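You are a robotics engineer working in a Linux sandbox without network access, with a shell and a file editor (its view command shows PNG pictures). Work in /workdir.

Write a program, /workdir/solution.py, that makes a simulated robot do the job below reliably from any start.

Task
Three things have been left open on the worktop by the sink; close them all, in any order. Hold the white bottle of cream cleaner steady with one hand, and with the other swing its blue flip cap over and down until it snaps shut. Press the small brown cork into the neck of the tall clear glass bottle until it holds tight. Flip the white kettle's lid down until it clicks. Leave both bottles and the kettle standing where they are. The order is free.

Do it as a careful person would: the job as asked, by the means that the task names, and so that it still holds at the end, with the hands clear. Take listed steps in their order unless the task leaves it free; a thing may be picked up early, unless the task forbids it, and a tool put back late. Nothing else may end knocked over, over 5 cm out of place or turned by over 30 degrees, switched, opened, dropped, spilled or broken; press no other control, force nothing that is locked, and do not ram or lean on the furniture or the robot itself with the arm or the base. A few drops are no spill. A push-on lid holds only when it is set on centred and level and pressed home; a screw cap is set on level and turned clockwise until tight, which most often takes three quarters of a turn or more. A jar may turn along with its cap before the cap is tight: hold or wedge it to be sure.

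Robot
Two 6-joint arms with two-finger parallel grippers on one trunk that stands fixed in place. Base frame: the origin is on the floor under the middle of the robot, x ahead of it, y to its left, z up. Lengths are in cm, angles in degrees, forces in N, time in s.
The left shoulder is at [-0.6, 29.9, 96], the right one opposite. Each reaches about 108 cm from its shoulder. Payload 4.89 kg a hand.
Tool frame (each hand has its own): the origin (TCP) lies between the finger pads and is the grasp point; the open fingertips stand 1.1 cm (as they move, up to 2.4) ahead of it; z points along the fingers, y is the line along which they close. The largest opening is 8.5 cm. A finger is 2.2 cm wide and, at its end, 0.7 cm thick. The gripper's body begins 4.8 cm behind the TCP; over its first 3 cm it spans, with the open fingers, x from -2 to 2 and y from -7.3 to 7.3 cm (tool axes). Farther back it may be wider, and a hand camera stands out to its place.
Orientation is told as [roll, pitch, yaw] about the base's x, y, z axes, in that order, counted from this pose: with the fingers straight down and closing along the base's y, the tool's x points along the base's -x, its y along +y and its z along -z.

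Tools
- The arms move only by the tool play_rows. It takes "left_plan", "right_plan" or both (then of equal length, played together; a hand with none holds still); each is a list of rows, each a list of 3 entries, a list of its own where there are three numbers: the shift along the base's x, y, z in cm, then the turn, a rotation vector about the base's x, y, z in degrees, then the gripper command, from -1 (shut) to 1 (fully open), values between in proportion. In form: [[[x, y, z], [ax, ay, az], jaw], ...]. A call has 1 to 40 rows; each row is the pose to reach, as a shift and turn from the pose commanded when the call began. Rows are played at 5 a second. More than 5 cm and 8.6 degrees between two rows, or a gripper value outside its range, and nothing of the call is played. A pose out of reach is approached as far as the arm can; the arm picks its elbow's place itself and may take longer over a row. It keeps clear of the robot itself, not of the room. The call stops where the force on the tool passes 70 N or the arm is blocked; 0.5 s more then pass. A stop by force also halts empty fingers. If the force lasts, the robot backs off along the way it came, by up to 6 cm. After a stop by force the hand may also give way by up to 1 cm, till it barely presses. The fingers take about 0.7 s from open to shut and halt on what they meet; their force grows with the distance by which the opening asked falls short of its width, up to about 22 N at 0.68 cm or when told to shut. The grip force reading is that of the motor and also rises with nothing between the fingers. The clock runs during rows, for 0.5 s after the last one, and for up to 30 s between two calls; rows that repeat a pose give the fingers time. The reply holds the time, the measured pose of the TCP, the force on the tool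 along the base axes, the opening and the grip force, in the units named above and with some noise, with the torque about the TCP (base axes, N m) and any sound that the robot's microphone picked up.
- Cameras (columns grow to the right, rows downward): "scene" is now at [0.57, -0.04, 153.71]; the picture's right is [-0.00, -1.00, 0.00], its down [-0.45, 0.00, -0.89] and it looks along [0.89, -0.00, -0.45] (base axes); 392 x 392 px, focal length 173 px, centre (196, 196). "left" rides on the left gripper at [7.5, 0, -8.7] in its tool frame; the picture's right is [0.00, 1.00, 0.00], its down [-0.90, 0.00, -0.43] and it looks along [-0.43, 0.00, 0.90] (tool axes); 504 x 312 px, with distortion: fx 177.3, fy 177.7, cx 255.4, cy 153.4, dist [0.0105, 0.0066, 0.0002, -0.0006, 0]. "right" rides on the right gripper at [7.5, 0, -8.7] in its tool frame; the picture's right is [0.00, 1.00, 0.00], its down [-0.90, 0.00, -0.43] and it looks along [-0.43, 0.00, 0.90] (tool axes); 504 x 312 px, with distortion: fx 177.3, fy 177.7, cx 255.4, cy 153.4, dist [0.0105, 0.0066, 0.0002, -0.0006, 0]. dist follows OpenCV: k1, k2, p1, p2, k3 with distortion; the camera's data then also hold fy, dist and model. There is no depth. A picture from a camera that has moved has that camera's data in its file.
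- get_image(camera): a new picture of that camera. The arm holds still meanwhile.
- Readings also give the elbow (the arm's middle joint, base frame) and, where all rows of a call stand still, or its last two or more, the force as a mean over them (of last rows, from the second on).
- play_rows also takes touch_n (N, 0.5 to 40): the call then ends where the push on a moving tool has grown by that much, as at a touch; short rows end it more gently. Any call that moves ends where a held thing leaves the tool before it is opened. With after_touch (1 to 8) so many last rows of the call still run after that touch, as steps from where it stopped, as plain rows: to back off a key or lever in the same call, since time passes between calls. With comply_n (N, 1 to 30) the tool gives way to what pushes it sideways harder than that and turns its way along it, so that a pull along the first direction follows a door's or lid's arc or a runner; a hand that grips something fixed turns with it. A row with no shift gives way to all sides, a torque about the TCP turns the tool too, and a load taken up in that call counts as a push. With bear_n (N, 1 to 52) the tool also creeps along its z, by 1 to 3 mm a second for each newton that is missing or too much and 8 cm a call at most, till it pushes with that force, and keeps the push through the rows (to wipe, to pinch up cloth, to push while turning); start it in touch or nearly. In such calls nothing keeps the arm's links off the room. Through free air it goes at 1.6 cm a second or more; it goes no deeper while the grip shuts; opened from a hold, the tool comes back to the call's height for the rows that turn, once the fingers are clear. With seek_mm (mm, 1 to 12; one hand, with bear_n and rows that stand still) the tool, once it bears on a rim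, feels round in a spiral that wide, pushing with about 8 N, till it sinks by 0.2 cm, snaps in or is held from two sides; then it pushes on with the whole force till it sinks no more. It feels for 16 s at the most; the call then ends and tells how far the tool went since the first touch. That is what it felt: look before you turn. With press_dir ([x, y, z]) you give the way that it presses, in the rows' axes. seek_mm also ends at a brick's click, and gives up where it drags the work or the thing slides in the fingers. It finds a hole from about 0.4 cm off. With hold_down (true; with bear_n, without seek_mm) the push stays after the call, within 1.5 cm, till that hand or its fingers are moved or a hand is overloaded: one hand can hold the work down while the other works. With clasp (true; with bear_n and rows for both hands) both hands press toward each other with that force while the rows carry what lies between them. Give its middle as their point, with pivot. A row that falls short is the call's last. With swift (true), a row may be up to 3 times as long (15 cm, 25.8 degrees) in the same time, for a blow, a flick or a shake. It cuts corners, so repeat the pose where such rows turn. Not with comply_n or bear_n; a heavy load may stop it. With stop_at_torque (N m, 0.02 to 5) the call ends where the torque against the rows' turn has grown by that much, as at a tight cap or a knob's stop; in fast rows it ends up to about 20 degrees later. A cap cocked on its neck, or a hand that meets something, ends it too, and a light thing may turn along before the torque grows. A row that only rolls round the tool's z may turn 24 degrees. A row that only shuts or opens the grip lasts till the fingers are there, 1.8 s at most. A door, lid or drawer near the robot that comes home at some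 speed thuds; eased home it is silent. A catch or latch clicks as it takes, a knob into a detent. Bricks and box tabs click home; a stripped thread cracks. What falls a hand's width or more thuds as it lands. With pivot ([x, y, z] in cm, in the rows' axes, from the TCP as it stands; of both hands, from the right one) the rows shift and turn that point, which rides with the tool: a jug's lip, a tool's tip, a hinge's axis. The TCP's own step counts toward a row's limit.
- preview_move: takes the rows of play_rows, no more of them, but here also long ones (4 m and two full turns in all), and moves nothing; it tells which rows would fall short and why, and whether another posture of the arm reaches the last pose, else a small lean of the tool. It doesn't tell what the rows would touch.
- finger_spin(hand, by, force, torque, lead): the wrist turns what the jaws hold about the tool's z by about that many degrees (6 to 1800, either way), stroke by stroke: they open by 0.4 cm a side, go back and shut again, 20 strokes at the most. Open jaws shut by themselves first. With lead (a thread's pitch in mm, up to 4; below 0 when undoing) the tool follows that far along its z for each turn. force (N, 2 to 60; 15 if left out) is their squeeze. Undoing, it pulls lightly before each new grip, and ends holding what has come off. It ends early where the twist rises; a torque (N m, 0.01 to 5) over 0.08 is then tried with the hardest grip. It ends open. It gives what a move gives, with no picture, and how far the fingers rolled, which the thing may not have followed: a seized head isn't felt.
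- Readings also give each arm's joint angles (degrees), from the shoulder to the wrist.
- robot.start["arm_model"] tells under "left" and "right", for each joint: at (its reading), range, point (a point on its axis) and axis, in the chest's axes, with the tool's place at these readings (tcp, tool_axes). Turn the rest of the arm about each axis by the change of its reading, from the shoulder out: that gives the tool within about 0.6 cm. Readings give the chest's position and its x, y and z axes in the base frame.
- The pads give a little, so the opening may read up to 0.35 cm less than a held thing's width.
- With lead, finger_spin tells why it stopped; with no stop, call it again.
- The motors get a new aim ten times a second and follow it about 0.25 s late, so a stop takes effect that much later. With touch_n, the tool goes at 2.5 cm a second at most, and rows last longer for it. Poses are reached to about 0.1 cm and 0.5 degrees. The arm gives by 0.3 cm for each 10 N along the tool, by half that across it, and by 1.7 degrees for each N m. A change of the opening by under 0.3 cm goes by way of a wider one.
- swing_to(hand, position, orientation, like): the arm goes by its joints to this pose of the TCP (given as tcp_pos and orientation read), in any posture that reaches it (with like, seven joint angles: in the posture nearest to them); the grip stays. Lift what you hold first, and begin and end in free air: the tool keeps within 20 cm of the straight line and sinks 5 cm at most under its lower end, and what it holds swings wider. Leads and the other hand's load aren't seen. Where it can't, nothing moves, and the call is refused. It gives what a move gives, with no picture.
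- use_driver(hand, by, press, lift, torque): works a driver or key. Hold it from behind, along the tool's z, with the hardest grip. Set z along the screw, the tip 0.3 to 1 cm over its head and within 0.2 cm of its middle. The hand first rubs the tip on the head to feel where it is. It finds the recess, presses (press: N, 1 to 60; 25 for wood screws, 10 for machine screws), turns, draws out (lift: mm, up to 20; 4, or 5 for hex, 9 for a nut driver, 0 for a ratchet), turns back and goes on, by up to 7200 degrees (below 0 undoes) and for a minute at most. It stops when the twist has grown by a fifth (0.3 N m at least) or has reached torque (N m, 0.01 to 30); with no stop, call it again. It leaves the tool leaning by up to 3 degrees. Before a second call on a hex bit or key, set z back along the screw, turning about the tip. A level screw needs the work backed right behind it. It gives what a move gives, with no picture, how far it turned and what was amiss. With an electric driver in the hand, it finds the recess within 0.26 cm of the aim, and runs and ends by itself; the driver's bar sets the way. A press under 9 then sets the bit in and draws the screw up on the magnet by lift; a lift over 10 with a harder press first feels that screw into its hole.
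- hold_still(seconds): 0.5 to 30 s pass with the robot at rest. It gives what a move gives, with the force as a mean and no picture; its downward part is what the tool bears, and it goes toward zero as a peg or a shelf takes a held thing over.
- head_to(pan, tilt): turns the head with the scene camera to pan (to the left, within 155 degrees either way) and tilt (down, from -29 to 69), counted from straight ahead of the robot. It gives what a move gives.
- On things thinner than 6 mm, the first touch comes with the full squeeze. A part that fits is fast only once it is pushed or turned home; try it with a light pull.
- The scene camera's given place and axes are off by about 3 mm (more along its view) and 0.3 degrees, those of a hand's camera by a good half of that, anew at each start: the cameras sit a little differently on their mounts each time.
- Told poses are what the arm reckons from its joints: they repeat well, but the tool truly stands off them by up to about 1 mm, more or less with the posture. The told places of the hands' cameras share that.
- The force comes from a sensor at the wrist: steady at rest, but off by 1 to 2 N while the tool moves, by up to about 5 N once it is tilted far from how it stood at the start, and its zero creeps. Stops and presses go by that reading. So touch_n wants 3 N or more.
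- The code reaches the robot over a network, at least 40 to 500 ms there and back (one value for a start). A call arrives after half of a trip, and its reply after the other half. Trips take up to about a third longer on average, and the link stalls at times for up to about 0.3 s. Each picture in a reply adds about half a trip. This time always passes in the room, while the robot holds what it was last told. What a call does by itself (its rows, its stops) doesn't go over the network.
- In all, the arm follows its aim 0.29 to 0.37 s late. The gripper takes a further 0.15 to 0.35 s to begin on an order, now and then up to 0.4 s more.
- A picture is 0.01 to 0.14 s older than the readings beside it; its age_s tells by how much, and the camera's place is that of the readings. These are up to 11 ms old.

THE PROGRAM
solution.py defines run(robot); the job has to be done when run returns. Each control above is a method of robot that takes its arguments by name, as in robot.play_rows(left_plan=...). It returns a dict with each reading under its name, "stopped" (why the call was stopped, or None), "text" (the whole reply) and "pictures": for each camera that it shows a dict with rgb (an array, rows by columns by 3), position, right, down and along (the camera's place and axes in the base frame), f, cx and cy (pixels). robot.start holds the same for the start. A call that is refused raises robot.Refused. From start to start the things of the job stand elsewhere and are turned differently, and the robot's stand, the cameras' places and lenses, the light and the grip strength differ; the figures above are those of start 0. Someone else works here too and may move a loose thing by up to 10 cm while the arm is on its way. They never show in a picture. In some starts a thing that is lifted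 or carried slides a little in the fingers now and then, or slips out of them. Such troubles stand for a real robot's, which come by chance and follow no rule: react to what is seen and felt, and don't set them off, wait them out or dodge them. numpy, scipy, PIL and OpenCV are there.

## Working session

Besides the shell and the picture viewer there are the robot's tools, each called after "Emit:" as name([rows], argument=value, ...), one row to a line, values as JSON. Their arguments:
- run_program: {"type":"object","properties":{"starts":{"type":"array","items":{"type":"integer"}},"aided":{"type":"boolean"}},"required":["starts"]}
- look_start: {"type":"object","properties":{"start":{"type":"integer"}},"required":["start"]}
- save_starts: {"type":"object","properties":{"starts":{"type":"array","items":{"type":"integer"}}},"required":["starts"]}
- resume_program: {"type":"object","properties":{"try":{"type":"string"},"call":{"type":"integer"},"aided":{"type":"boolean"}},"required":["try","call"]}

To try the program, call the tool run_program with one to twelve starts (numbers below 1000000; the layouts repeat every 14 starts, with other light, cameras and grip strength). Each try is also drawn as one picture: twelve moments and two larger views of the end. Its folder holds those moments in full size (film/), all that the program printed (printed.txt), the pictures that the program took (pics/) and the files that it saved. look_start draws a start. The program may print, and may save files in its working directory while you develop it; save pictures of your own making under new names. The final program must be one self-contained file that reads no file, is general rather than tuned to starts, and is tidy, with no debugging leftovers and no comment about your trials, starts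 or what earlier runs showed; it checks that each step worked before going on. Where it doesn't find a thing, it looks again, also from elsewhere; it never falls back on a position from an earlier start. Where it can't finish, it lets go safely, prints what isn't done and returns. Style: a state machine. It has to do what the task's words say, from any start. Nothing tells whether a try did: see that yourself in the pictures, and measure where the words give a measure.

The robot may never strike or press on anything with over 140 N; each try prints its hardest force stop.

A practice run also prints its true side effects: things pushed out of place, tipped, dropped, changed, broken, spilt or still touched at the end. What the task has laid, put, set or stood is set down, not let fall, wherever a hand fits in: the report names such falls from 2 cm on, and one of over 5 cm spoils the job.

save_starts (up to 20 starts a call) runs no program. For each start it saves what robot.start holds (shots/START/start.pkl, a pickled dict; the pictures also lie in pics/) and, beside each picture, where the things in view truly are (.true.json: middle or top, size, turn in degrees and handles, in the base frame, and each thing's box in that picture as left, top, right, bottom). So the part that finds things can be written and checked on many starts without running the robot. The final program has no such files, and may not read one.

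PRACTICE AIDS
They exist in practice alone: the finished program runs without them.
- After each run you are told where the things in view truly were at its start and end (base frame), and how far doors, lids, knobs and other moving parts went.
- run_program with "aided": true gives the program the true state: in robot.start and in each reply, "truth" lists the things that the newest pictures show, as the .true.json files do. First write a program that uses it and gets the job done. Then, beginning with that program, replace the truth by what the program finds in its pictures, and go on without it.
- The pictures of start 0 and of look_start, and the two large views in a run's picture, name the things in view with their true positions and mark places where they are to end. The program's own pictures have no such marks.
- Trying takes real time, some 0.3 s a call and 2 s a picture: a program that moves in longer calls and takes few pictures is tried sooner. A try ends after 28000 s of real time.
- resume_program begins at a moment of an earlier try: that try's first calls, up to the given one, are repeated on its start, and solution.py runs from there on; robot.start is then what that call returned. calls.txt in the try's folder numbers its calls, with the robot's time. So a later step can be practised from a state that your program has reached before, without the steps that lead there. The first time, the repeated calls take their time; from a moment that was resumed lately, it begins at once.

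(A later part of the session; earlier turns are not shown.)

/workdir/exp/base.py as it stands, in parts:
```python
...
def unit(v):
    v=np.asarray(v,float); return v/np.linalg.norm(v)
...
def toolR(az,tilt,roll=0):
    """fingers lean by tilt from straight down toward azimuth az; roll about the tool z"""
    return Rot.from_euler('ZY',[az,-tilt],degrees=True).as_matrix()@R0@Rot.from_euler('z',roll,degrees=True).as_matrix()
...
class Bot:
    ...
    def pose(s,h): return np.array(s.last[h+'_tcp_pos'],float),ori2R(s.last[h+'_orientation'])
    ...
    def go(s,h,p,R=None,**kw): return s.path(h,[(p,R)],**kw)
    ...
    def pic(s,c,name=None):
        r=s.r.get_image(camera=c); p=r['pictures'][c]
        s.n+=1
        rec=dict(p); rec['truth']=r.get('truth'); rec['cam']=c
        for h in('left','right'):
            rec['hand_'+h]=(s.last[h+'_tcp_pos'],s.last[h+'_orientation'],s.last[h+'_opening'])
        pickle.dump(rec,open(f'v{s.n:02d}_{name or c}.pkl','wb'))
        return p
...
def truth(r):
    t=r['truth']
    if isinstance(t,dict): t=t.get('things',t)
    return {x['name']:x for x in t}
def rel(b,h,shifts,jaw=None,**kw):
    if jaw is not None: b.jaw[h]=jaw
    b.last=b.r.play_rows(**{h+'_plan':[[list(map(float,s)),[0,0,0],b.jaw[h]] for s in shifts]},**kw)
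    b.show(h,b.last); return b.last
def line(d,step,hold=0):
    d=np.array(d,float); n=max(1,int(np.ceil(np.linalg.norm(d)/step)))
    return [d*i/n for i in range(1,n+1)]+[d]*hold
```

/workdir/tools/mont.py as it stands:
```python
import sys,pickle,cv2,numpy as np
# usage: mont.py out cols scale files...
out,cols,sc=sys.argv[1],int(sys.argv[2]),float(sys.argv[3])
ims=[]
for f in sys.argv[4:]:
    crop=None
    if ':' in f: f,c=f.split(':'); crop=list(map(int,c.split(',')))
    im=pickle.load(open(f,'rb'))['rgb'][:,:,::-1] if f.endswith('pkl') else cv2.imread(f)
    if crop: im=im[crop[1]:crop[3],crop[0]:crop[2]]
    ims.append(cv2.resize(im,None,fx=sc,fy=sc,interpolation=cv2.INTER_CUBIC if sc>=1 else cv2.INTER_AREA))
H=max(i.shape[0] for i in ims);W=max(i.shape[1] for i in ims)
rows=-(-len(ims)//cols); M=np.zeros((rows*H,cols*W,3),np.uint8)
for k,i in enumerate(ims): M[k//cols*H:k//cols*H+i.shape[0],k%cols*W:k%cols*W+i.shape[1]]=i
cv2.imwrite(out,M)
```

```bash
cd /workdir; cut -c1-150 runs/006_start0/printed.txt | head -30
```

```text
off 0.1
l 25.2 [59.39, 45.79, 130.0] [ 59.4  45.8 130. ] [-0.3, 0.0, -0.2] F [0.1, 0.2, 0.0] o 2.28
l 29.0 [59.38, 45.79, 128.22] None [-0.3, 0.0, -0.2] F [-0.5, 0.0, 0.4] o 2.28 stopped in row 15 (left hand): the force on the tool changed by as much
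[('tall glass bottle', [59.3, 45.8, 107.5], 0), ("tall bottle's cork", [59.4, 45.8, 125.6], 0)]
l 30.6 [59.36, 45.8, 129.99] None [-0.3, 0.0, -0.2] F [0.0, 0.0, -0.6] o 2.28
off 0.2
l 31.5 [59.58, 45.79, 129.97] [ 59.5  45.8 130. ] [0.2, 0.0, -0.2] F [-0.2, 0.1, -0.5] o 2.28
l 35.0 [59.52, 45.79, 128.2] None [0.2, 0.0, -0.2] F [-0.2, -0.3, 1.0] o 2.28 stopped in row 15 (left hand): the force on the tool changed by as much 
[('tall glass bottle', [59.3, 45.8, 107.5], 0), ("tall bottle's cork", [59.6, 45.8, 125.6], 0)]
l 36.6 [59.52, 45.79, 130.0] None [0.2, 0.0, -0.2] F [-0.7, 0.6, -0.7] o 2.28
off 0.3
l 37.5 [59.6, 45.8, 130.0] [ 59.6  45.8 130. ] [0.2, 0.0, -0.2] F [-0.3, -0.1, -0.3] o 2.28
l 41.4 [59.62, 45.78, 128.06] None [0.2, 0.0, -0.2] F [0.0, 0.1, 0.8] o 2.28 stopped in row 15 (left hand): the force on the tool changed by as much a
[('tall glass bottle', [59.3, 45.8, 107.5], 0), ("tall bottle's cork", [59.7, 45.8, 125.4], 0)]
l 43.0 [59.61, 45.78, 129.92] None [0.2, 0.0, -0.2] F [-0.2, -0.3, -0.6] o 2.28
off 0.45
l 43.9 [59.78, 45.8, 130.06] [ 59.75  45.8  130.  ] [-0.3, 0.1, 0.3] F [-0.1, -0.5, -0.5] o 2.28
l 45.9 [59.76, 45.77, 129.45] None [-0.3, 0.0, 0.3] F [0.1, -0.6, 0.7] o 2.28 stopped in row 7 (left hand): the force on the tool changed by as much a
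[('tall glass bottle', [59.3, 45.8, 107.5], 0), ("tall bottle's cork", [59.8, 45.8, 126.8], 0)]
l 47.1 [59.74, 45.78, 129.92] None [-0.3, 0.0, 0.3] F [0.5, -0.4, -0.8] o 2.28
off 0.6
l 48.0 [59.89, 45.78, 130.09] [ 59.9  45.8 130. ] [0.2, 0.0, -0.2] F [0.0, -0.3, -0.1] o 2.28
l 50.0 [59.87, 45.77, 129.44] None [0.2, 0.0, -0.2] F [-0.3, 0.1, 0.9] o 2.28 stopped in row 7 (left hand): the force on the tool changed by as much a
[('tall glass bottle', [59.3, 45.8, 107.5], 0), ("tall bottle's cork", [59.9, 45.8, 126.8], 0)]
l 51.2 [59.94, 45.83, 129.95] None [0.2, 0.0, -0.2] F [0.0, -0.8, -0.5] o 2.28
off -0.2
l 52.1 [59.07, 45.82, 130.01] [ 59.1  45.8 130. ] [-0.3, 0.0, 0.3] F [0.3, -0.2, -0.2] o 2.28
l 55.7 [59.11, 45.81, 128.21] None [-0.3, 0.0, 0.3] F [0.3, 0.4, 0.5] o 2.28 stopped in row 15 (left hand): the force on the tool changed by as much a
[('tall glass bottle', [59.2, 45.8, 107.5], 0), ("tall bottle's cork", [59.1, 45.8, 125.6], 0)]
l 57.3 [59.11, 45.8, 129.95] None [-0.3, 0.0, 0.3] F [-0.1, 0.1, -0.5] o 2.28
```

```bash
cd /workdir
cat > exp/e5.py <<'E'
def run(robot):
    b=Bot(robot)
    T=truth(robot.start)
    Z=np.array([0,0,1.])
    k=np.array(T['kettle lid']['pivot']); ax=np.array(T['kettle lid']['axis']); n=unit(np.cross(Z,ax))
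    az=np.degrees(np.arctan2(n[1],n[0])); R=toolR(az,0)
    def tip(ang,rad,off):
        a=np.radians(ang); return k+rad*(np.cos(a)*n+np.sin(a)*Z)+off*(-np.sin(a)*n+np.cos(a)*Z)
    def lid(name):
        r=robot.get_image(camera='scene'); print('   lid',[t['now'] for t in r['truth'] if t['name']==name],r.get('heard'))
    h='right'
    b.go(h,tip(82,12,6)+Z*7,R,jaw=-1)
    b.go(h,tip(82,12,6)+Z*2.4,R)
    for a in [82,60,40,20]:
        b.go(h,tip(a,12,2.0)+Z*2.4,R,step=1,hold=2); lid('kettle lid')
    b.go(h,tip(8,11.5,2.0)+Z*2.4,R,step=1,hold=2); lid('kettle lid')
    for i in range(7):
        r=rel(b,h,line([0,0,-0.5],0.25,2))
        if r[h+'_ft_force'][2]>20: break
    rel(b,h,line([0,0,16],4)); lid('kettle lid'); b.pic('right')
    # cleaner
    c=np.array(T['cream cleaner']['centre']); k=np.array(T['cream cleaner flip lid']['pivot']); ax=np.array(T['cream cleaner flip lid']['axis']); n=unit(np.cross(Z,ax))
    e=-unit(ax); az=np.degrees(np.arctan2(e[1],e[0])); RH=toolR(az,60); P=np.array([c[0],c[1],100.])-e*1.5
    b.go('left',P-RH[:,2]*14+Z*12,RH); b.go('left',P-RH[:,2]*12,RH); b.pic('left'); b.go('left',P,RH,step=2); b.pic('left')
    rel(b,'left',[[0,0,0]]*5,jaw=-1); b.pic('left')
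    az=np.degrees(np.arctan2(-n[1],-n[0])); R=toolR(az,0)
    b.go(h,k-n*8+Z*18,R); b.pic('right')
    b.go(h,k-n*7.5+Z*(0.3+2.4),R,step=2); b.pic('right')
E
cat exp/base.py exp/e5.py > solution.py
```

```text
(no output)
```

Emit:
run_program(starts=[0], aided=true)

```text
start 0: the program ran to its end; ended at 35 s after 30 calls; force stops 0; side effects: cream cleaner is still touched; picture: runs/007_start0/film.png
truly, at the start (base frame, cm): cream cleaner middle [60.2, -13.5, 100.3], turned -58.0 degrees; cream cleaner flip lid middle [63.5, -11.4, 111.4], turned to 150.0 degrees (shut 0.0, open 150.0); tall glass bottle middle [59.3, 45.8, 107.5], turned -180.0 degrees; kettle lid middle [63.8, -38.7, 121.4], turned to 81.9 degrees (shut 0.0, open 82.0)
truly, at the end (base frame, cm): cream cleaner middle [60.2, -13.5, 100.3], turned -58.0 degrees; cream cleaner flip lid middle [63.5, -11.4, 111.4], turned to 150.0 degrees (shut 0.0, open 150.0); tall glass bottle middle [59.3, 45.8, 107.5], turned -180.0 degrees; kettle lid middle [67.5, -34.0, 114.3], turned to -0.0 degrees (shut 0.0, open 82.0); drink bottle cap middle [82.8, -1.5, 109.4], turned -138.0 degrees; drink bottle middle [82.8, -1.5, 100.1], turned -138.0 degrees; electric kettle middle [65.7, -36.2, 103.6], turned -128.0 degrees; kettle base middle [67.8, -33.5, 91.1], turned -128.0 degrees; thyme jar lid middle [93.4, -13.2, 102.9], turned -98.0 degrees; oregano jar lid middle [91.0, -12.9, 97.7], turned -98.0 degrees; cloves jar lid middle [94.2, -7.5, 102.9], turned -98.0 degrees; cumin jar lid middle [91.8, -7.2, 97.7], turned -98.0 degrees; kettle switch middle [60.8, -42.4, 93.8], turned to -0.0 degrees (shut 0.0, open 14.0); garlic jar lid middle [91.3, 11.3, 101.4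], turned -92.0 degrees; thyme jar middle [96.9, -13.7, 100.6], turned -98.0 degrees; cloves jar middle [97.7, -8.0, 100.6], turned -98.0 degrees
truly, parts that move: cream cleaner flip lid turns from 0 (shut) to 150 (open) degrees: 150 at the start, 150 to 150 on the way, 150 at the end; kettle lid turns from 0 (shut) to 82 (open) degrees: 81.9 at the start, -0 to 81.9 on the way, -0 at the end; kettle switch turns from 0 (shut) to 14 (open) degrees: -0 at the start, -0 to -0 on the way, -0 at the end; toaster lever slides from 0 (shut) to 58 (open) mm: -0 at the start, -0 to -0 on the way, -0 at the end; browning dial turns from 0 (shut) to 270 (open) degrees: 0 at the start, 0 to 0 on the way, 0 at the end
r 2.3 [60.41, -42.87, 134.1] [ 60.46 -42.86 134.12] [0.3, -0.1, 52.1] F [0.4, 0.9, 0.8] o 0.0
r 3.4 [60.46, -42.88, 129.44] [ 60.46 -42.86 129.52] [-0.2, 0.2, 51.5] F [-0.3, 0.5, 0.6] o 0.0
r 5.5 [62.99, -39.67, 129.04] [ 62.91 -39.74 128.96] [0.0, -0.2, 52.0] F [-0.5, -0.7, 0.4] o 0.0
   lid [81.9] None
r 7.7 [65.7, -36.15, 128.19] [ 65.73 -36.14 128.19] [0.0, -0.2, 51.9] F [-0.2, -0.5, 0.1] o 0.0 heard: click
   lid [-0.0] None
r 9.8 [68.0, -33.29, 126.05] [ 67.98 -33.28 126.05] [-0.3, 0.2, 52.0] F [-0.4, 0.0, -0.4] o 0.0
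   lid [-0.0] None
r 12.0 [69.59, -31.19, 122.8] [ 69.64 -31.17 122.78] [0.1, -0.1, 51.9] F [0.4, -0.9, 0.3] o 0.0
   lid [-0.0] None
r 13.8 [69.99, -30.81, 120.35] [ 69.96 -30.76 120.38] [0.1, -0.1, 51.9] F [0.7, -0.4, 0.1] o 0.0
   lid [-0.0] None
r 15.4 [69.98, -30.8, 119.86] None [0.1, -0.1, 51.9] F [-0.1, 0.5, 0.4] o 0.0
r 16.9 [70.0, -30.79, 119.49] None [0.0, -0.1, 51.9] F [0.5, 0.2, 3.9] o 0.0
r 18.4 [70.0, -30.78, 119.46] None [-0.1, 0.2, 51.5] F [0.8, 0.6, 12.7] o 0.0
r 19.9 [69.99, -30.78, 119.45] None [-0.4, 0.2, 51.5] F [1.4, 0.5, 22.3] o 0.0
r 21.6 [69.91, -30.69, 133.56] None [0.0, 0.0, 51.5] F [0.2, 0.3, -0.2] o 0.0
   lid [-0.0] None
l 24.6 [52.94, -1.97, 118.97] [ 52.99  -1.94 119.  ] [0.3, -60.0, -58.5] F [3.6, -1.3, 4.1] o 8.53
l 26.0 [53.96, -3.37, 106.01] [ 53.91  -3.41 106.  ] [0.1, -60.1, -57.8] F [3.9, -1.2, 4.6] o 8.53
l 28.2 [59.36, -12.23, 100.0] [ 59.41 -12.23 100.  ] [0.0, -59.8, -58.3] F [3.3, -1.2, 4.3] o 8.53
l 30.6 [59.39, -12.19, 100.02] None [-0.1, -59.9, -58.1] F [4.6, -1.2, 4.6] o 4.56
r 32.6 [68.88, -12.88, 129.58] [ 68.69  -8.17 128.7 ] [-0.1, -0.3, 36.0] F [0.1, -0.2, 0.0] o 0.0
r 35.2 [68.22, -8.55, 113.39] [ 68.26  -8.43 113.4 ] [-0.4, 0.0, 32.3] F [0.4, 0.2, 1.1] o 0.0
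```

```bash
cd /workdir; R=runs/007_start0; python3 tools/mont.py tmp/a.png 3 1 $R/v0*.pkl; python3 -c "
import cv2
im=cv2.imread('$R/film.png'); print(im.shape); print(cv2.imread('$R/film/11_35s.png').shape)"; ls $R/film; tail -8 $R/calls.txt
```

```text
(1000, 1280, 3)
(400, 640, 3)
00_0s.png
01_5s.png
02_6s.png
03_8s.png
04_10s.png
05_12s.png
06_14s.png
07_20s.png
08_22s.png
09_28s.png
10_35s.png
11_35s.png
23 28.2 s play_rows
24 28.3 s get_image
25 30.6 s play_rows
26 30.7 s get_image
27 32.6 s play_rows
28 32.6 s get_image
29 35.2 s play_rows
30 35.2 s get_image
```

View /workdir/tmp/a.png

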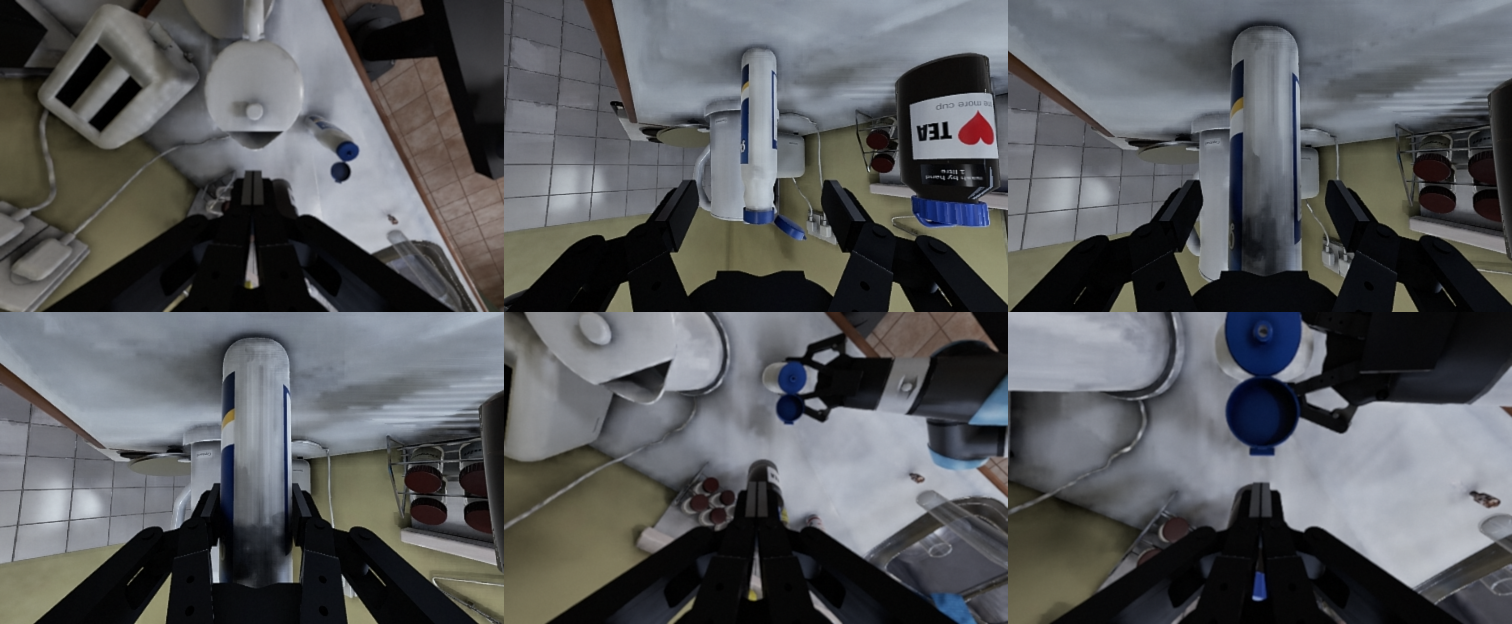

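View /workdir/runs/007_start0/film.png

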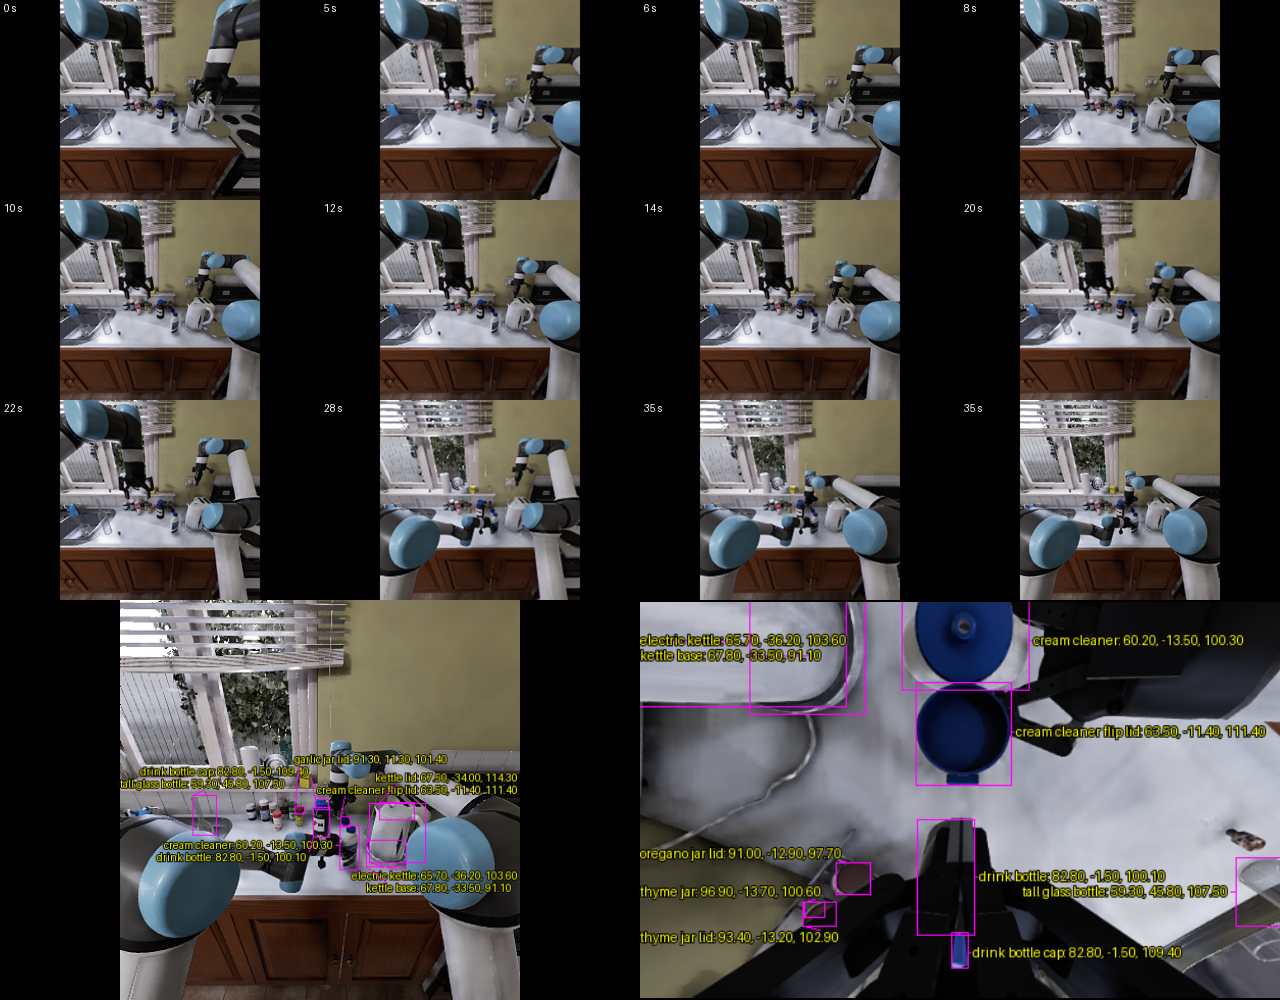

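```bash
cd /workdir; cat > exp/e6.py <<'E'
def run(robot):
    b=Bot(robot)
    T=truth(robot.start)
    Z=np.array([0,0,1.])
    k=np.array(T['cream cleaner flip lid']['pivot']); ax=np.array(T['cream cleaner flip lid']['axis']); n=-unit(np.cross(Z,ax))
    h='right'
    def tcp(a):
        t=np.radians(a)
        if a>=90: s,z=-3.9*np.cos(t)+0.9*np.sin(t),3.9*np.sin(t)+0.9*np.cos(t)-1.1
        else: r=2.8+0.6*(90-a)/90; s,z=-r*np.cos(t)+0.9*np.sin(t),r*np.sin(t)+0.9*np.cos(t)
        return k+n*(s+1.1)+Z*(z+2.4)
    def lid(a,r): print('   lid',a,[(t.get('now'),t['centre']) for t in r['truth'] if 'cleaner' in t['name']],r['left_ft_force'])
    p=b.pose(h)[0]
    for a in [150,135,120,105,90,75,60,45,30,20,10]:
        r=rel(b,h,line(tcp(a)-p,0.5,2)); p=tcp(a); lid(a,r)
    r=rel(b,h,line([0,0,2],0.5,2)); lid(0,r)
    r=rel(b,h,line([0,0,-3.5],0.25),touch_n=3); lid(0,r)
    for f in (5,8,12,16,22):
        r=rel(b,h,[[0,0,0]]*5,bear_n=f); lid(0,r)
    r=rel(b,h,line([0,0,8],2,2)); lid(0,r); b.pic('right')
E
cat exp/base.py exp/e6.py > solution.py
```

```text
(no output)
```

Emit:
resume_program(try="runs/007_start0", call=30, aided=true)

```text
start 0: the program ran to its end; ended at 69 s after 20 calls; force stops 0; side effects: cream cleaner is still touched; picture: runs/008_start0/film.png
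truly, at the start (base frame, cm): cream cleaner middle [60.2, -13.5, 100.3], turned -58.0 degrees; cream cleaner flip lid middle [63.5, -11.4, 111.4], turned to 150.0 degrees (shut 0.0, open 150.0); tall glass bottle middle [59.3, 45.8, 107.5], turned -180.0 degrees; kettle lid middle [63.8, -38.7, 121.4], turned to 81.9 degrees (shut 0.0, open 82.0)
truly, at the end (base frame, cm): cream cleaner middle [60.2, -13.5, 100.3], turned -58.0 degrees; cream cleaner flip lid middle [60.1, -13.5, 111.0], turned to -0.0 degrees (shut 0.0, open 150.0); tall glass bottle middle [59.3, 45.8, 107.5], turned -180.0 degrees; kettle lid middle [67.5, -34.0, 114.3], turned to -0.0 degrees (shut 0.0, open 82.0); electric kettle middle [65.7, -36.2, 103.6], turned -128.0 degrees; kettle base middle [67.8, -33.5, 91.1], turned -128.0 degrees; drink bottle middle [82.8, -1.5, 100.1], turned -138.0 degrees; drink bottle cap middle [82.8, -1.5, 109.4], turned -138.0 degrees; kettle switch middle [60.8, -42.4, 93.8], turned to -0.0 degrees (shut 0.0, open 14.0); oregano jar lid middle [91.0, -12.9, 97.7], turned -98.0 degrees; thyme jar lid middle [93.4, -13.2, 102.9], turned -98.0 degrees; cloves jar lid middle [94.2, -7.5, 102.9], turned -98.0 degrees; oregano jar middle [94.5, -13.4, 95.4], turned -98.0 degrees; wire spice rack middle [96.8, -8.1, 97.6], turned -98.0 degrees; thyme jar middle [96.9, -13.7, 100.6], turned -98.0 degrees; garlic jar lid middle [91.3, 11.3, 101.4], turned -92.0 degrees
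truly, parts that move: cream cleaner flip lid turns from 0 (shut) to 150 (open) degrees: 150 at the start, -0 to 150 on the way, -0 at the end; kettle lid turns from 0 (shut) to 82 (open) degrees: 81.9 at the start, -0 to 81.9 on the way, -0 at the end; kettle switch turns from 0 (shut) to 14 (open) degrees: -0 at the start, -0 to -0 on the way, -0 at the end
 [62.2, -12.3, 112.7])] [3.5, -1.1, 4.4]
r 45.9 [62.97, -11.79, 116.13] None [-0.4, -0.1, 32.3] F [0.0, 0.4, -0.5] o 0.0
   lid 75 [(None, [60.2, -13.5, 100.3]), (77.5, [61.8, -12.5, 112.7])] [3.8, -1.4, 4.3]
r 47.4 [62.26, -12.24, 116.19] None [-0.4, -0.1, 32.3] F [0.2, 0.3, 0.6] o 0.0
   lid 60 [(None, [60.2, -13.5, 100.3]), (62.6, [61.4, -12.8, 112.6])] [4.2, -1.9, 4.0]
r 48.9 [61.51, -12.65, 115.94] None [-0.4, -0.1, 32.3] F [0.1, 0.5, 0.9] o 0.0
   lid 45 [(None, [60.2, -13.5, 100.3]), (47.3, [60.9, -13.1, 112.4])] [4.1, -1.7, 4.3]
r 50.3 [60.91, -13.04, 115.48] None [-0.4, -0.1, 32.3] F [0.3, 0.0, 0.3] o 0.0
   lid 30 [(None, [60.2, -13.5, 100.3]), (32.8, [60.6, -13.3, 112.1])] [3.9, -1.6, 4.1]
r 51.8 [60.49, -13.31, 115.1] None [-0.4, -0.1, 32.3] F [-0.5, 0.1, 0.7] o 0.0
   lid 20 [(None, [60.2, -13.5, 100.3]), (22.6, [60.4, -13.4, 111.8])] [4.0, -1.6, 4.2]
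r 53.3 [60.21, -13.49, 114.6] None [-0.4, -0.1, 32.3] F [0.3, 0.4, -0.4] o 0.0
   lid 10 [(None, [60.2, -13.5, 100.3]), (11.7, [60.3, -13.5, 111.4])] [3.9, -1.7, 4.3]
r 55.2 [60.2, -13.49, 116.61] None [-0.3, -0.1, 32.3] F [0.4, -0.1, -0.3] o 0.0
   lid 0 [(None, [60.2, -13.5, 100.3]), (11.7, [60.2, -13.5, 111.4])] [4.0, -0.8, 3.9]
r 58.4 [60.25, -13.5, 113.9] None [-0.4, -0.1, 32.3] F [0.5, -0.3, 1.1] o 0.0 heard: click stopped in row 13 (right hand): the force on the tool changed by as much as was asked; the commanded pose now 
   lid 0 [(None, [60.2, -13.5, 100.3]), (-0.0, [60.1, -13.5, 111.0])] [4.0, -1.0, 4.4]
r 60.1 [60.21, -13.5, 113.89] None [-0.4, -0.2, 32.3] F [1.2, 0.0, 5.0] o 0.0
   lid 0 [(None, [60.2, -13.5, 100.3]), (-0.0, [60.1, -13.6, 111.0])] [3.8, -1.1, 4.4]
r 61.8 [60.22, -13.49, 113.89] None [-0.4, -0.2, 32.3] F [0.4, -0.5, 6.8] o 0.0
   lid 0 [(None, [60.2, -13.5, 100.3]), (-0.0, [60.1, -13.5, 111.0])] [4.6, -1.3, 4.1]
r 63.5 [60.22, -13.49, 113.88] None [-0.5, -0.3, 32.3] F [0.3, -0.7, 11.2] o 0.0
   lid 0 [(None, [60.2, -13.5, 100.3]), (-0.0, [60.1, -13.5, 111.0])] [5.0, -1.1, 3.8]
r 65.2 [60.21, -13.49, 113.88] None [-0.5, -0.3, 32.3] F [0.9, -0.4, 15.7] o 0.0
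   lid 0 [(None, [60.2, -13.5, 100.3]), (-0.0, [60.1, -13.5, 111.0])] [4.9, -1.1, 3.9]
r 66.9 [60.21, -13.49, 113.87] None [-0.5, -0.4, 32.3] F [0.2, -0.9, 21.6] o 0.0
   lid 0 [(None, [60.2, -13.5, 100.3]), (-0.0, [60.1, -13.5, 111.0])] [5.2, -1.2, 3.7]
r 68.8 [60.18, -13.5, 120.88] None [-0.1, 0.1, 32.3] F [0.8, 0.3, 0.3] o 0.0
   lid 0 [(None, [60.2, -13.5, 100.3]), (-0.0, [60.1, -13.5, 111.0])] [3.7, -1.2, 4.0]
```

```bash
cd /workdir
cat > exp/e7.py <<'E'
def run(robot):
    b=Bot(robot); h='left'
    print(robot.start.get('heard'))
    def tr(r): print('    ',[(t['name'][-6:],t['centre'],t.get('tilt')) for t in r['truth'] if 'tall' in t['name']])
    for i in range(3): tr(rel(b,h,line([0,0,0.3],0.1,2)))
    tr(rel(b,h,line([0,0,-1.5],0.15),touch_n=6))
    tr(rel(b,h,[[0,0,0]]*5,bear_n=13))
    for i in range(3): tr(rel(b,h,line([0,0,0.35],0.1,2)))
E
cat exp/base.py exp/e7.py > solution.py
```

```text
(no output)
```

Emit:
resume_program(try="runs/004_start0", call=30, aided=true)

```text
start 0: the program ran to its end; ended at 44 s after 8 calls; force stops 0; side effects: tall bottle/cap is still touched; picture: runs/009_start0/film.png
truly, at the start (base frame, cm): cream cleaner middle [60.2, -13.5, 100.3], turned -58.0 degrees; cream cleaner flip lid middle [63.5, -11.4, 111.4], turned to 150.0 degrees (shut 0.0, open 150.0); tall glass bottle middle [59.3, 45.8, 107.5], turned -180.0 degrees; kettle lid middle [63.8, -38.7, 121.4], turned to 81.9 degrees (shut 0.0, open 82.0)
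truly, at the end (base frame, cm): cream cleaner middle [60.2, -13.5, 100.3], turned -58.0 degrees; cream cleaner flip lid middle [63.5, -11.4, 111.4], turned to 150.0 degrees (shut 0.0, open 150.0); tall glass bottle middle [59.3, 45.8, 107.5], turned -180.0 degrees; kettle lid middle [63.8, -38.7, 121.4], turned to 81.9 degrees (shut 0.0, open 82.0); tall bottle's cork middle [59.3, 45.8, 125.9], turned -91.0 degrees; salt shaker lid middle [87.3, 23.5, 100.4], turned -104.0 degrees
truly, parts that move: cream cleaner flip lid turns from 0 (shut) to 150 (open) degrees: 150 at the start, 150 to 150 on the way, 150 at the end; kettle lid turns from 0 (shut) to 82 (open) degrees: 81.9 at the start, 81.9 to 81.9 on the way, 81.9 at the end
None
l 31.3 [59.3, 45.78, 127.63] None [-0.1, -0.3, 0.0] F [-0.2, -0.2, 0.1] o 2.28
     [('bottle', [59.3, 45.8, 107.5], 0), ('s cork', [59.3, 45.8, 125.7], 0)]
l 33.0 [59.32, 45.79, 127.92] None [-0.1, -0.3, 0.0] F [-0.2, 0.4, 0.0] o 2.28
     [('bottle', [59.3, 45.8, 107.5], 0), ('s cork', [59.3, 45.8, 126.0], 0)]
l 34.7 [59.3, 45.79, 128.23] None [-0.1, -0.3, 0.0] F [-0.3, -0.5, -0.3] o 2.28
     [('bottle', [59.3, 45.8, 107.5], 0), ('s cork', [59.3, 45.8, 126.3], 0)]
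l 37.0 [59.25, 45.77, 127.48] None [-0.1, -0.4, 0.0] F [-0.1, 0.1, 1.0] o 2.28 stopped in row 9 (left hand): the force on the tool changed by as much as was asked; the commanded pose now li
     [('bottle', [59.3, 45.8, 107.5], 0), ('s cork', [59.3, 45.8, 125.6], 0)]
l 38.7 [59.27, 45.79, 127.38] None [-0.1, -0.3, 0.0] F [-0.2, 0.5, 13.6] o 2.28
     [('bottle', [59.3, 45.8, 107.5], 0), ('s cork', [59.3, 45.8, 125.5], 0)]
l 40.6 [59.3, 45.8, 127.39] None [-0.2, -0.1, 0.0] F [-0.6, -0.4, 5.0] o 2.28
     [('bottle', [59.3, 45.8, 107.5], 0), ('s cork', [59.3, 45.8, 125.5], 0)]
l 42.5 [59.29, 45.82, 127.52] None [-0.4, -0.1, 0.0] F [-0.4, -0.4, 0.9] o 2.28
     [('bottle', [59.3, 45.8, 107.5], 0), ('s cork', [59.3, 45.8, 125.6], 0)]
l 44.4 [59.32, 45.81, 127.8] None [-0.4, 0.0, 0.0] F [0.1, -0.2, -0.3] o 2.28
     [('bottle', [59.3, 45.8, 107.5], 0), ('s cork', [59.3, 45.8, 125.9], 0)]
```

```bash
cd /workdir
cat > exp/e8.py <<'E'
def run(robot):
    b=Bot(robot); h='left'
    g=np.array([59.3,45.8])
    def tr(r): print('    ',[(t['name'][-6:],t['centre'],t.get('tilt')) for t in r['truth'] if 'tall' in t['name']])
    for off in [0.35,0.28,0.21,0.14,0.07,0]:
        print('off',off)
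        b.go('left',[g[0],g[1]+off,129.8],toolR(0,0))
        r=rel(b,'left',line([0,0,-2.2],0.2),touch_n=3); tr(r)
        r=rel(b,h,[[0,0,0]]*7,bear_n=13); tr(r)
        if r.get('heard'): break
        p,_=b.pose('left')
        rel(b,'left',line([0,0,130-p[2]],0.5))
    tr(rel(b,h,line([0,0,1.0],0.1,2)))
    tr(rel(b,h,line([0,0,-1.0],0.1),touch_n=5))
    tr(rel(b,h,[[0,0,0]]*4,jaw=0.2))
    tr(rel(b,h,line([0,0,4],2)))
E
cat exp/base.py exp/e8.py > solution.py
```

```text
(no output)
```

Emit:
resume_program(try="runs/004_start0", call=25, aided=true)

```text
start 0: the program ran to its end; ended at 53 s after 15 calls; force stops 0; side effects: none; picture: runs/010_start0/film.png
truly, at the start (base frame, cm): cream cleaner middle [60.2, -13.5, 100.3], turned -58.0 degrees; cream cleaner flip lid middle [63.5, -11.4, 111.4], turned to 150.0 degrees (shut 0.0, open 150.0); tall glass bottle middle [59.3, 45.8, 107.5], turned -180.0 degrees; kettle lid middle [63.8, -38.7, 121.4], turned to 81.9 degrees (shut 0.0, open 82.0)
truly, at the end (base frame, cm): cream cleaner middle [60.2, -13.5, 100.3], turned -58.0 degrees; cream cleaner flip lid middle [63.5, -11.4, 111.4], turned to 150.0 degrees (shut 0.0, open 150.0); tall glass bottle middle [59.3, 46.0, 107.5], turned -180.0 degrees; kettle lid middle [63.8, -38.7, 121.4], turned to 81.9 degrees (shut 0.0, open 82.0); tall bottle's cork middle [59.3, 46.0, 125.4], turned -91.0 degrees
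truly, parts that move: cream cleaner flip lid turns from 0 (shut) to 150 (open) degrees: 150 at the start, 150 to 150 on the way, 150 at the end; kettle lid turns from 0 (shut) to 82 (open) degrees: 81.9 at the start, 81.9 to 81.9 on the way, 81.9 at the end
off 0.35
l 25.2 [59.31, 46.12, 129.83] [ 59.3   46.15 129.8 ] [-0.3, 0.0, -0.2] F [0.1, 0.0, 0.1] o 2.28
l 28.2 [59.31, 46.13, 128.05] None [-0.3, 0.0, -0.2] F [-0.2, -0.4, 0.7] o 2.28 stopped in row 11 (left hand): the force on the tool changed by as much as was asked; the commanded pose now l
     [('bottle', [59.3, 45.8, 107.5], 0), ('s cork', [59.3, 46.1, 125.4], 0)]
l 30.3 [59.26, 46.12, 128.03] None [-0.1, -0.4, -0.2] F [1.4, 0.5, 13.2] o 2.28
     [('bottle', [59.3, 45.8, 107.5], 0), ('s cork', [59.3, 46.1, 125.4], 0)]
l 31.8 [59.31, 46.1, 129.36] None [-0.3, 0.0, -0.2] F [-0.1, 0.3, -0.8] o 2.28
off 0.28
l 32.7 [59.31, 46.11, 129.87] [ 59.3   46.08 129.8 ] [0.2, 0.0, -0.2] F [-0.3, -0.1, -0.3] o 2.28
l 35.6 [59.34, 46.1, 128.03] None [0.2, 0.0, -0.2] F [-0.9, 0.0, 0.4] o 2.28 stopped in row 11 (left hand): the force on the tool changed by as much as was asked; the commanded pose now l
     [('bottle', [59.3, 45.8, 107.5], 0), ('s cork', [59.4, 46.1, 125.4], 1)]
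l 37.7 [59.25, 46.09, 128.02] None [0.4, -0.4, -0.2] F [1.1, 0.6, 13.0] o 2.28
     [('bottle', [59.3, 45.8, 107.5], 0), ('s cork', [59.3, 46.1, 125.4], 1)]
l 39.1 [59.28, 46.08, 129.36] None [0.2, 0.0, -0.2] F [0.2, -0.4, -0.4] o 2.28
off 0.21
l 40.0 [59.27, 45.97, 129.82] [ 59.3   46.01 129.8 ] [0.2, 0.0, -0.2] F [-0.4, -0.2, -0.1] o 2.28
l 42.7 [59.27, 46.01, 128.21] None [0.2, 0.0, -0.2] F [-0.5, -0.4, 0.9] o 2.28 stopped in row 11 (left hand): the force on the tool changed by as much as was asked; the commanded pose now l
     [('bottle', [59.3, 45.8, 107.5], 0), ('s cork', [59.3, 46.0, 125.6], 0)]
l 44.8 [59.3, 45.98, 128.06] None [0.0, -0.2, 0.1] F [-0.5, -1.3, 11.3] o 2.28 heard: snap
     [('bottle', [59.3, 45.9, 107.5], 0), ('s cork', [59.3, 46.0, 125.5], 0)]
l 47.9 [59.36, 46.02, 128.42] None [0.1, 0.1, 0.1] F [0.6, -0.1, -4.1] o 2.28
     [('bottle', [59.3, 46.0, 107.8], 0), ('s cork', [59.4, 46.0, 125.8], 0)]
l 50.3 [59.32, 46.01, 128.09] None [0.1, 0.0, 0.1] F [-0.7, -0.2, 0.0] o 2.28 stopped in row 9 (left hand): the force on the tool changed by as much as was asked; the commanded pose now li
     [('bottle', [59.3, 46.0, 107.5], 0), ('s cork', [59.3, 46.0, 125.5], 0)]
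l 52.4 [59.32, 46.01, 128.09] None [0.1, 0.0, 0.1] F [-0.3, -0.3, -0.2] o 5.08
     [('bottle', [59.3, 46.0, 107.5], 0), ('s cork', [59.3, 46.0, 125.4], 0)]
l 53.5 [59.3, 46.01, 132.09] None [0.1, 0.0, 0.1] F [-0.6, -0.9, -0.1] o 5.08
     [('bottle', [59.3, 46.0, 107.5], 0), ('s cork', [59.3, 46.0, 125.4], 0)]
```

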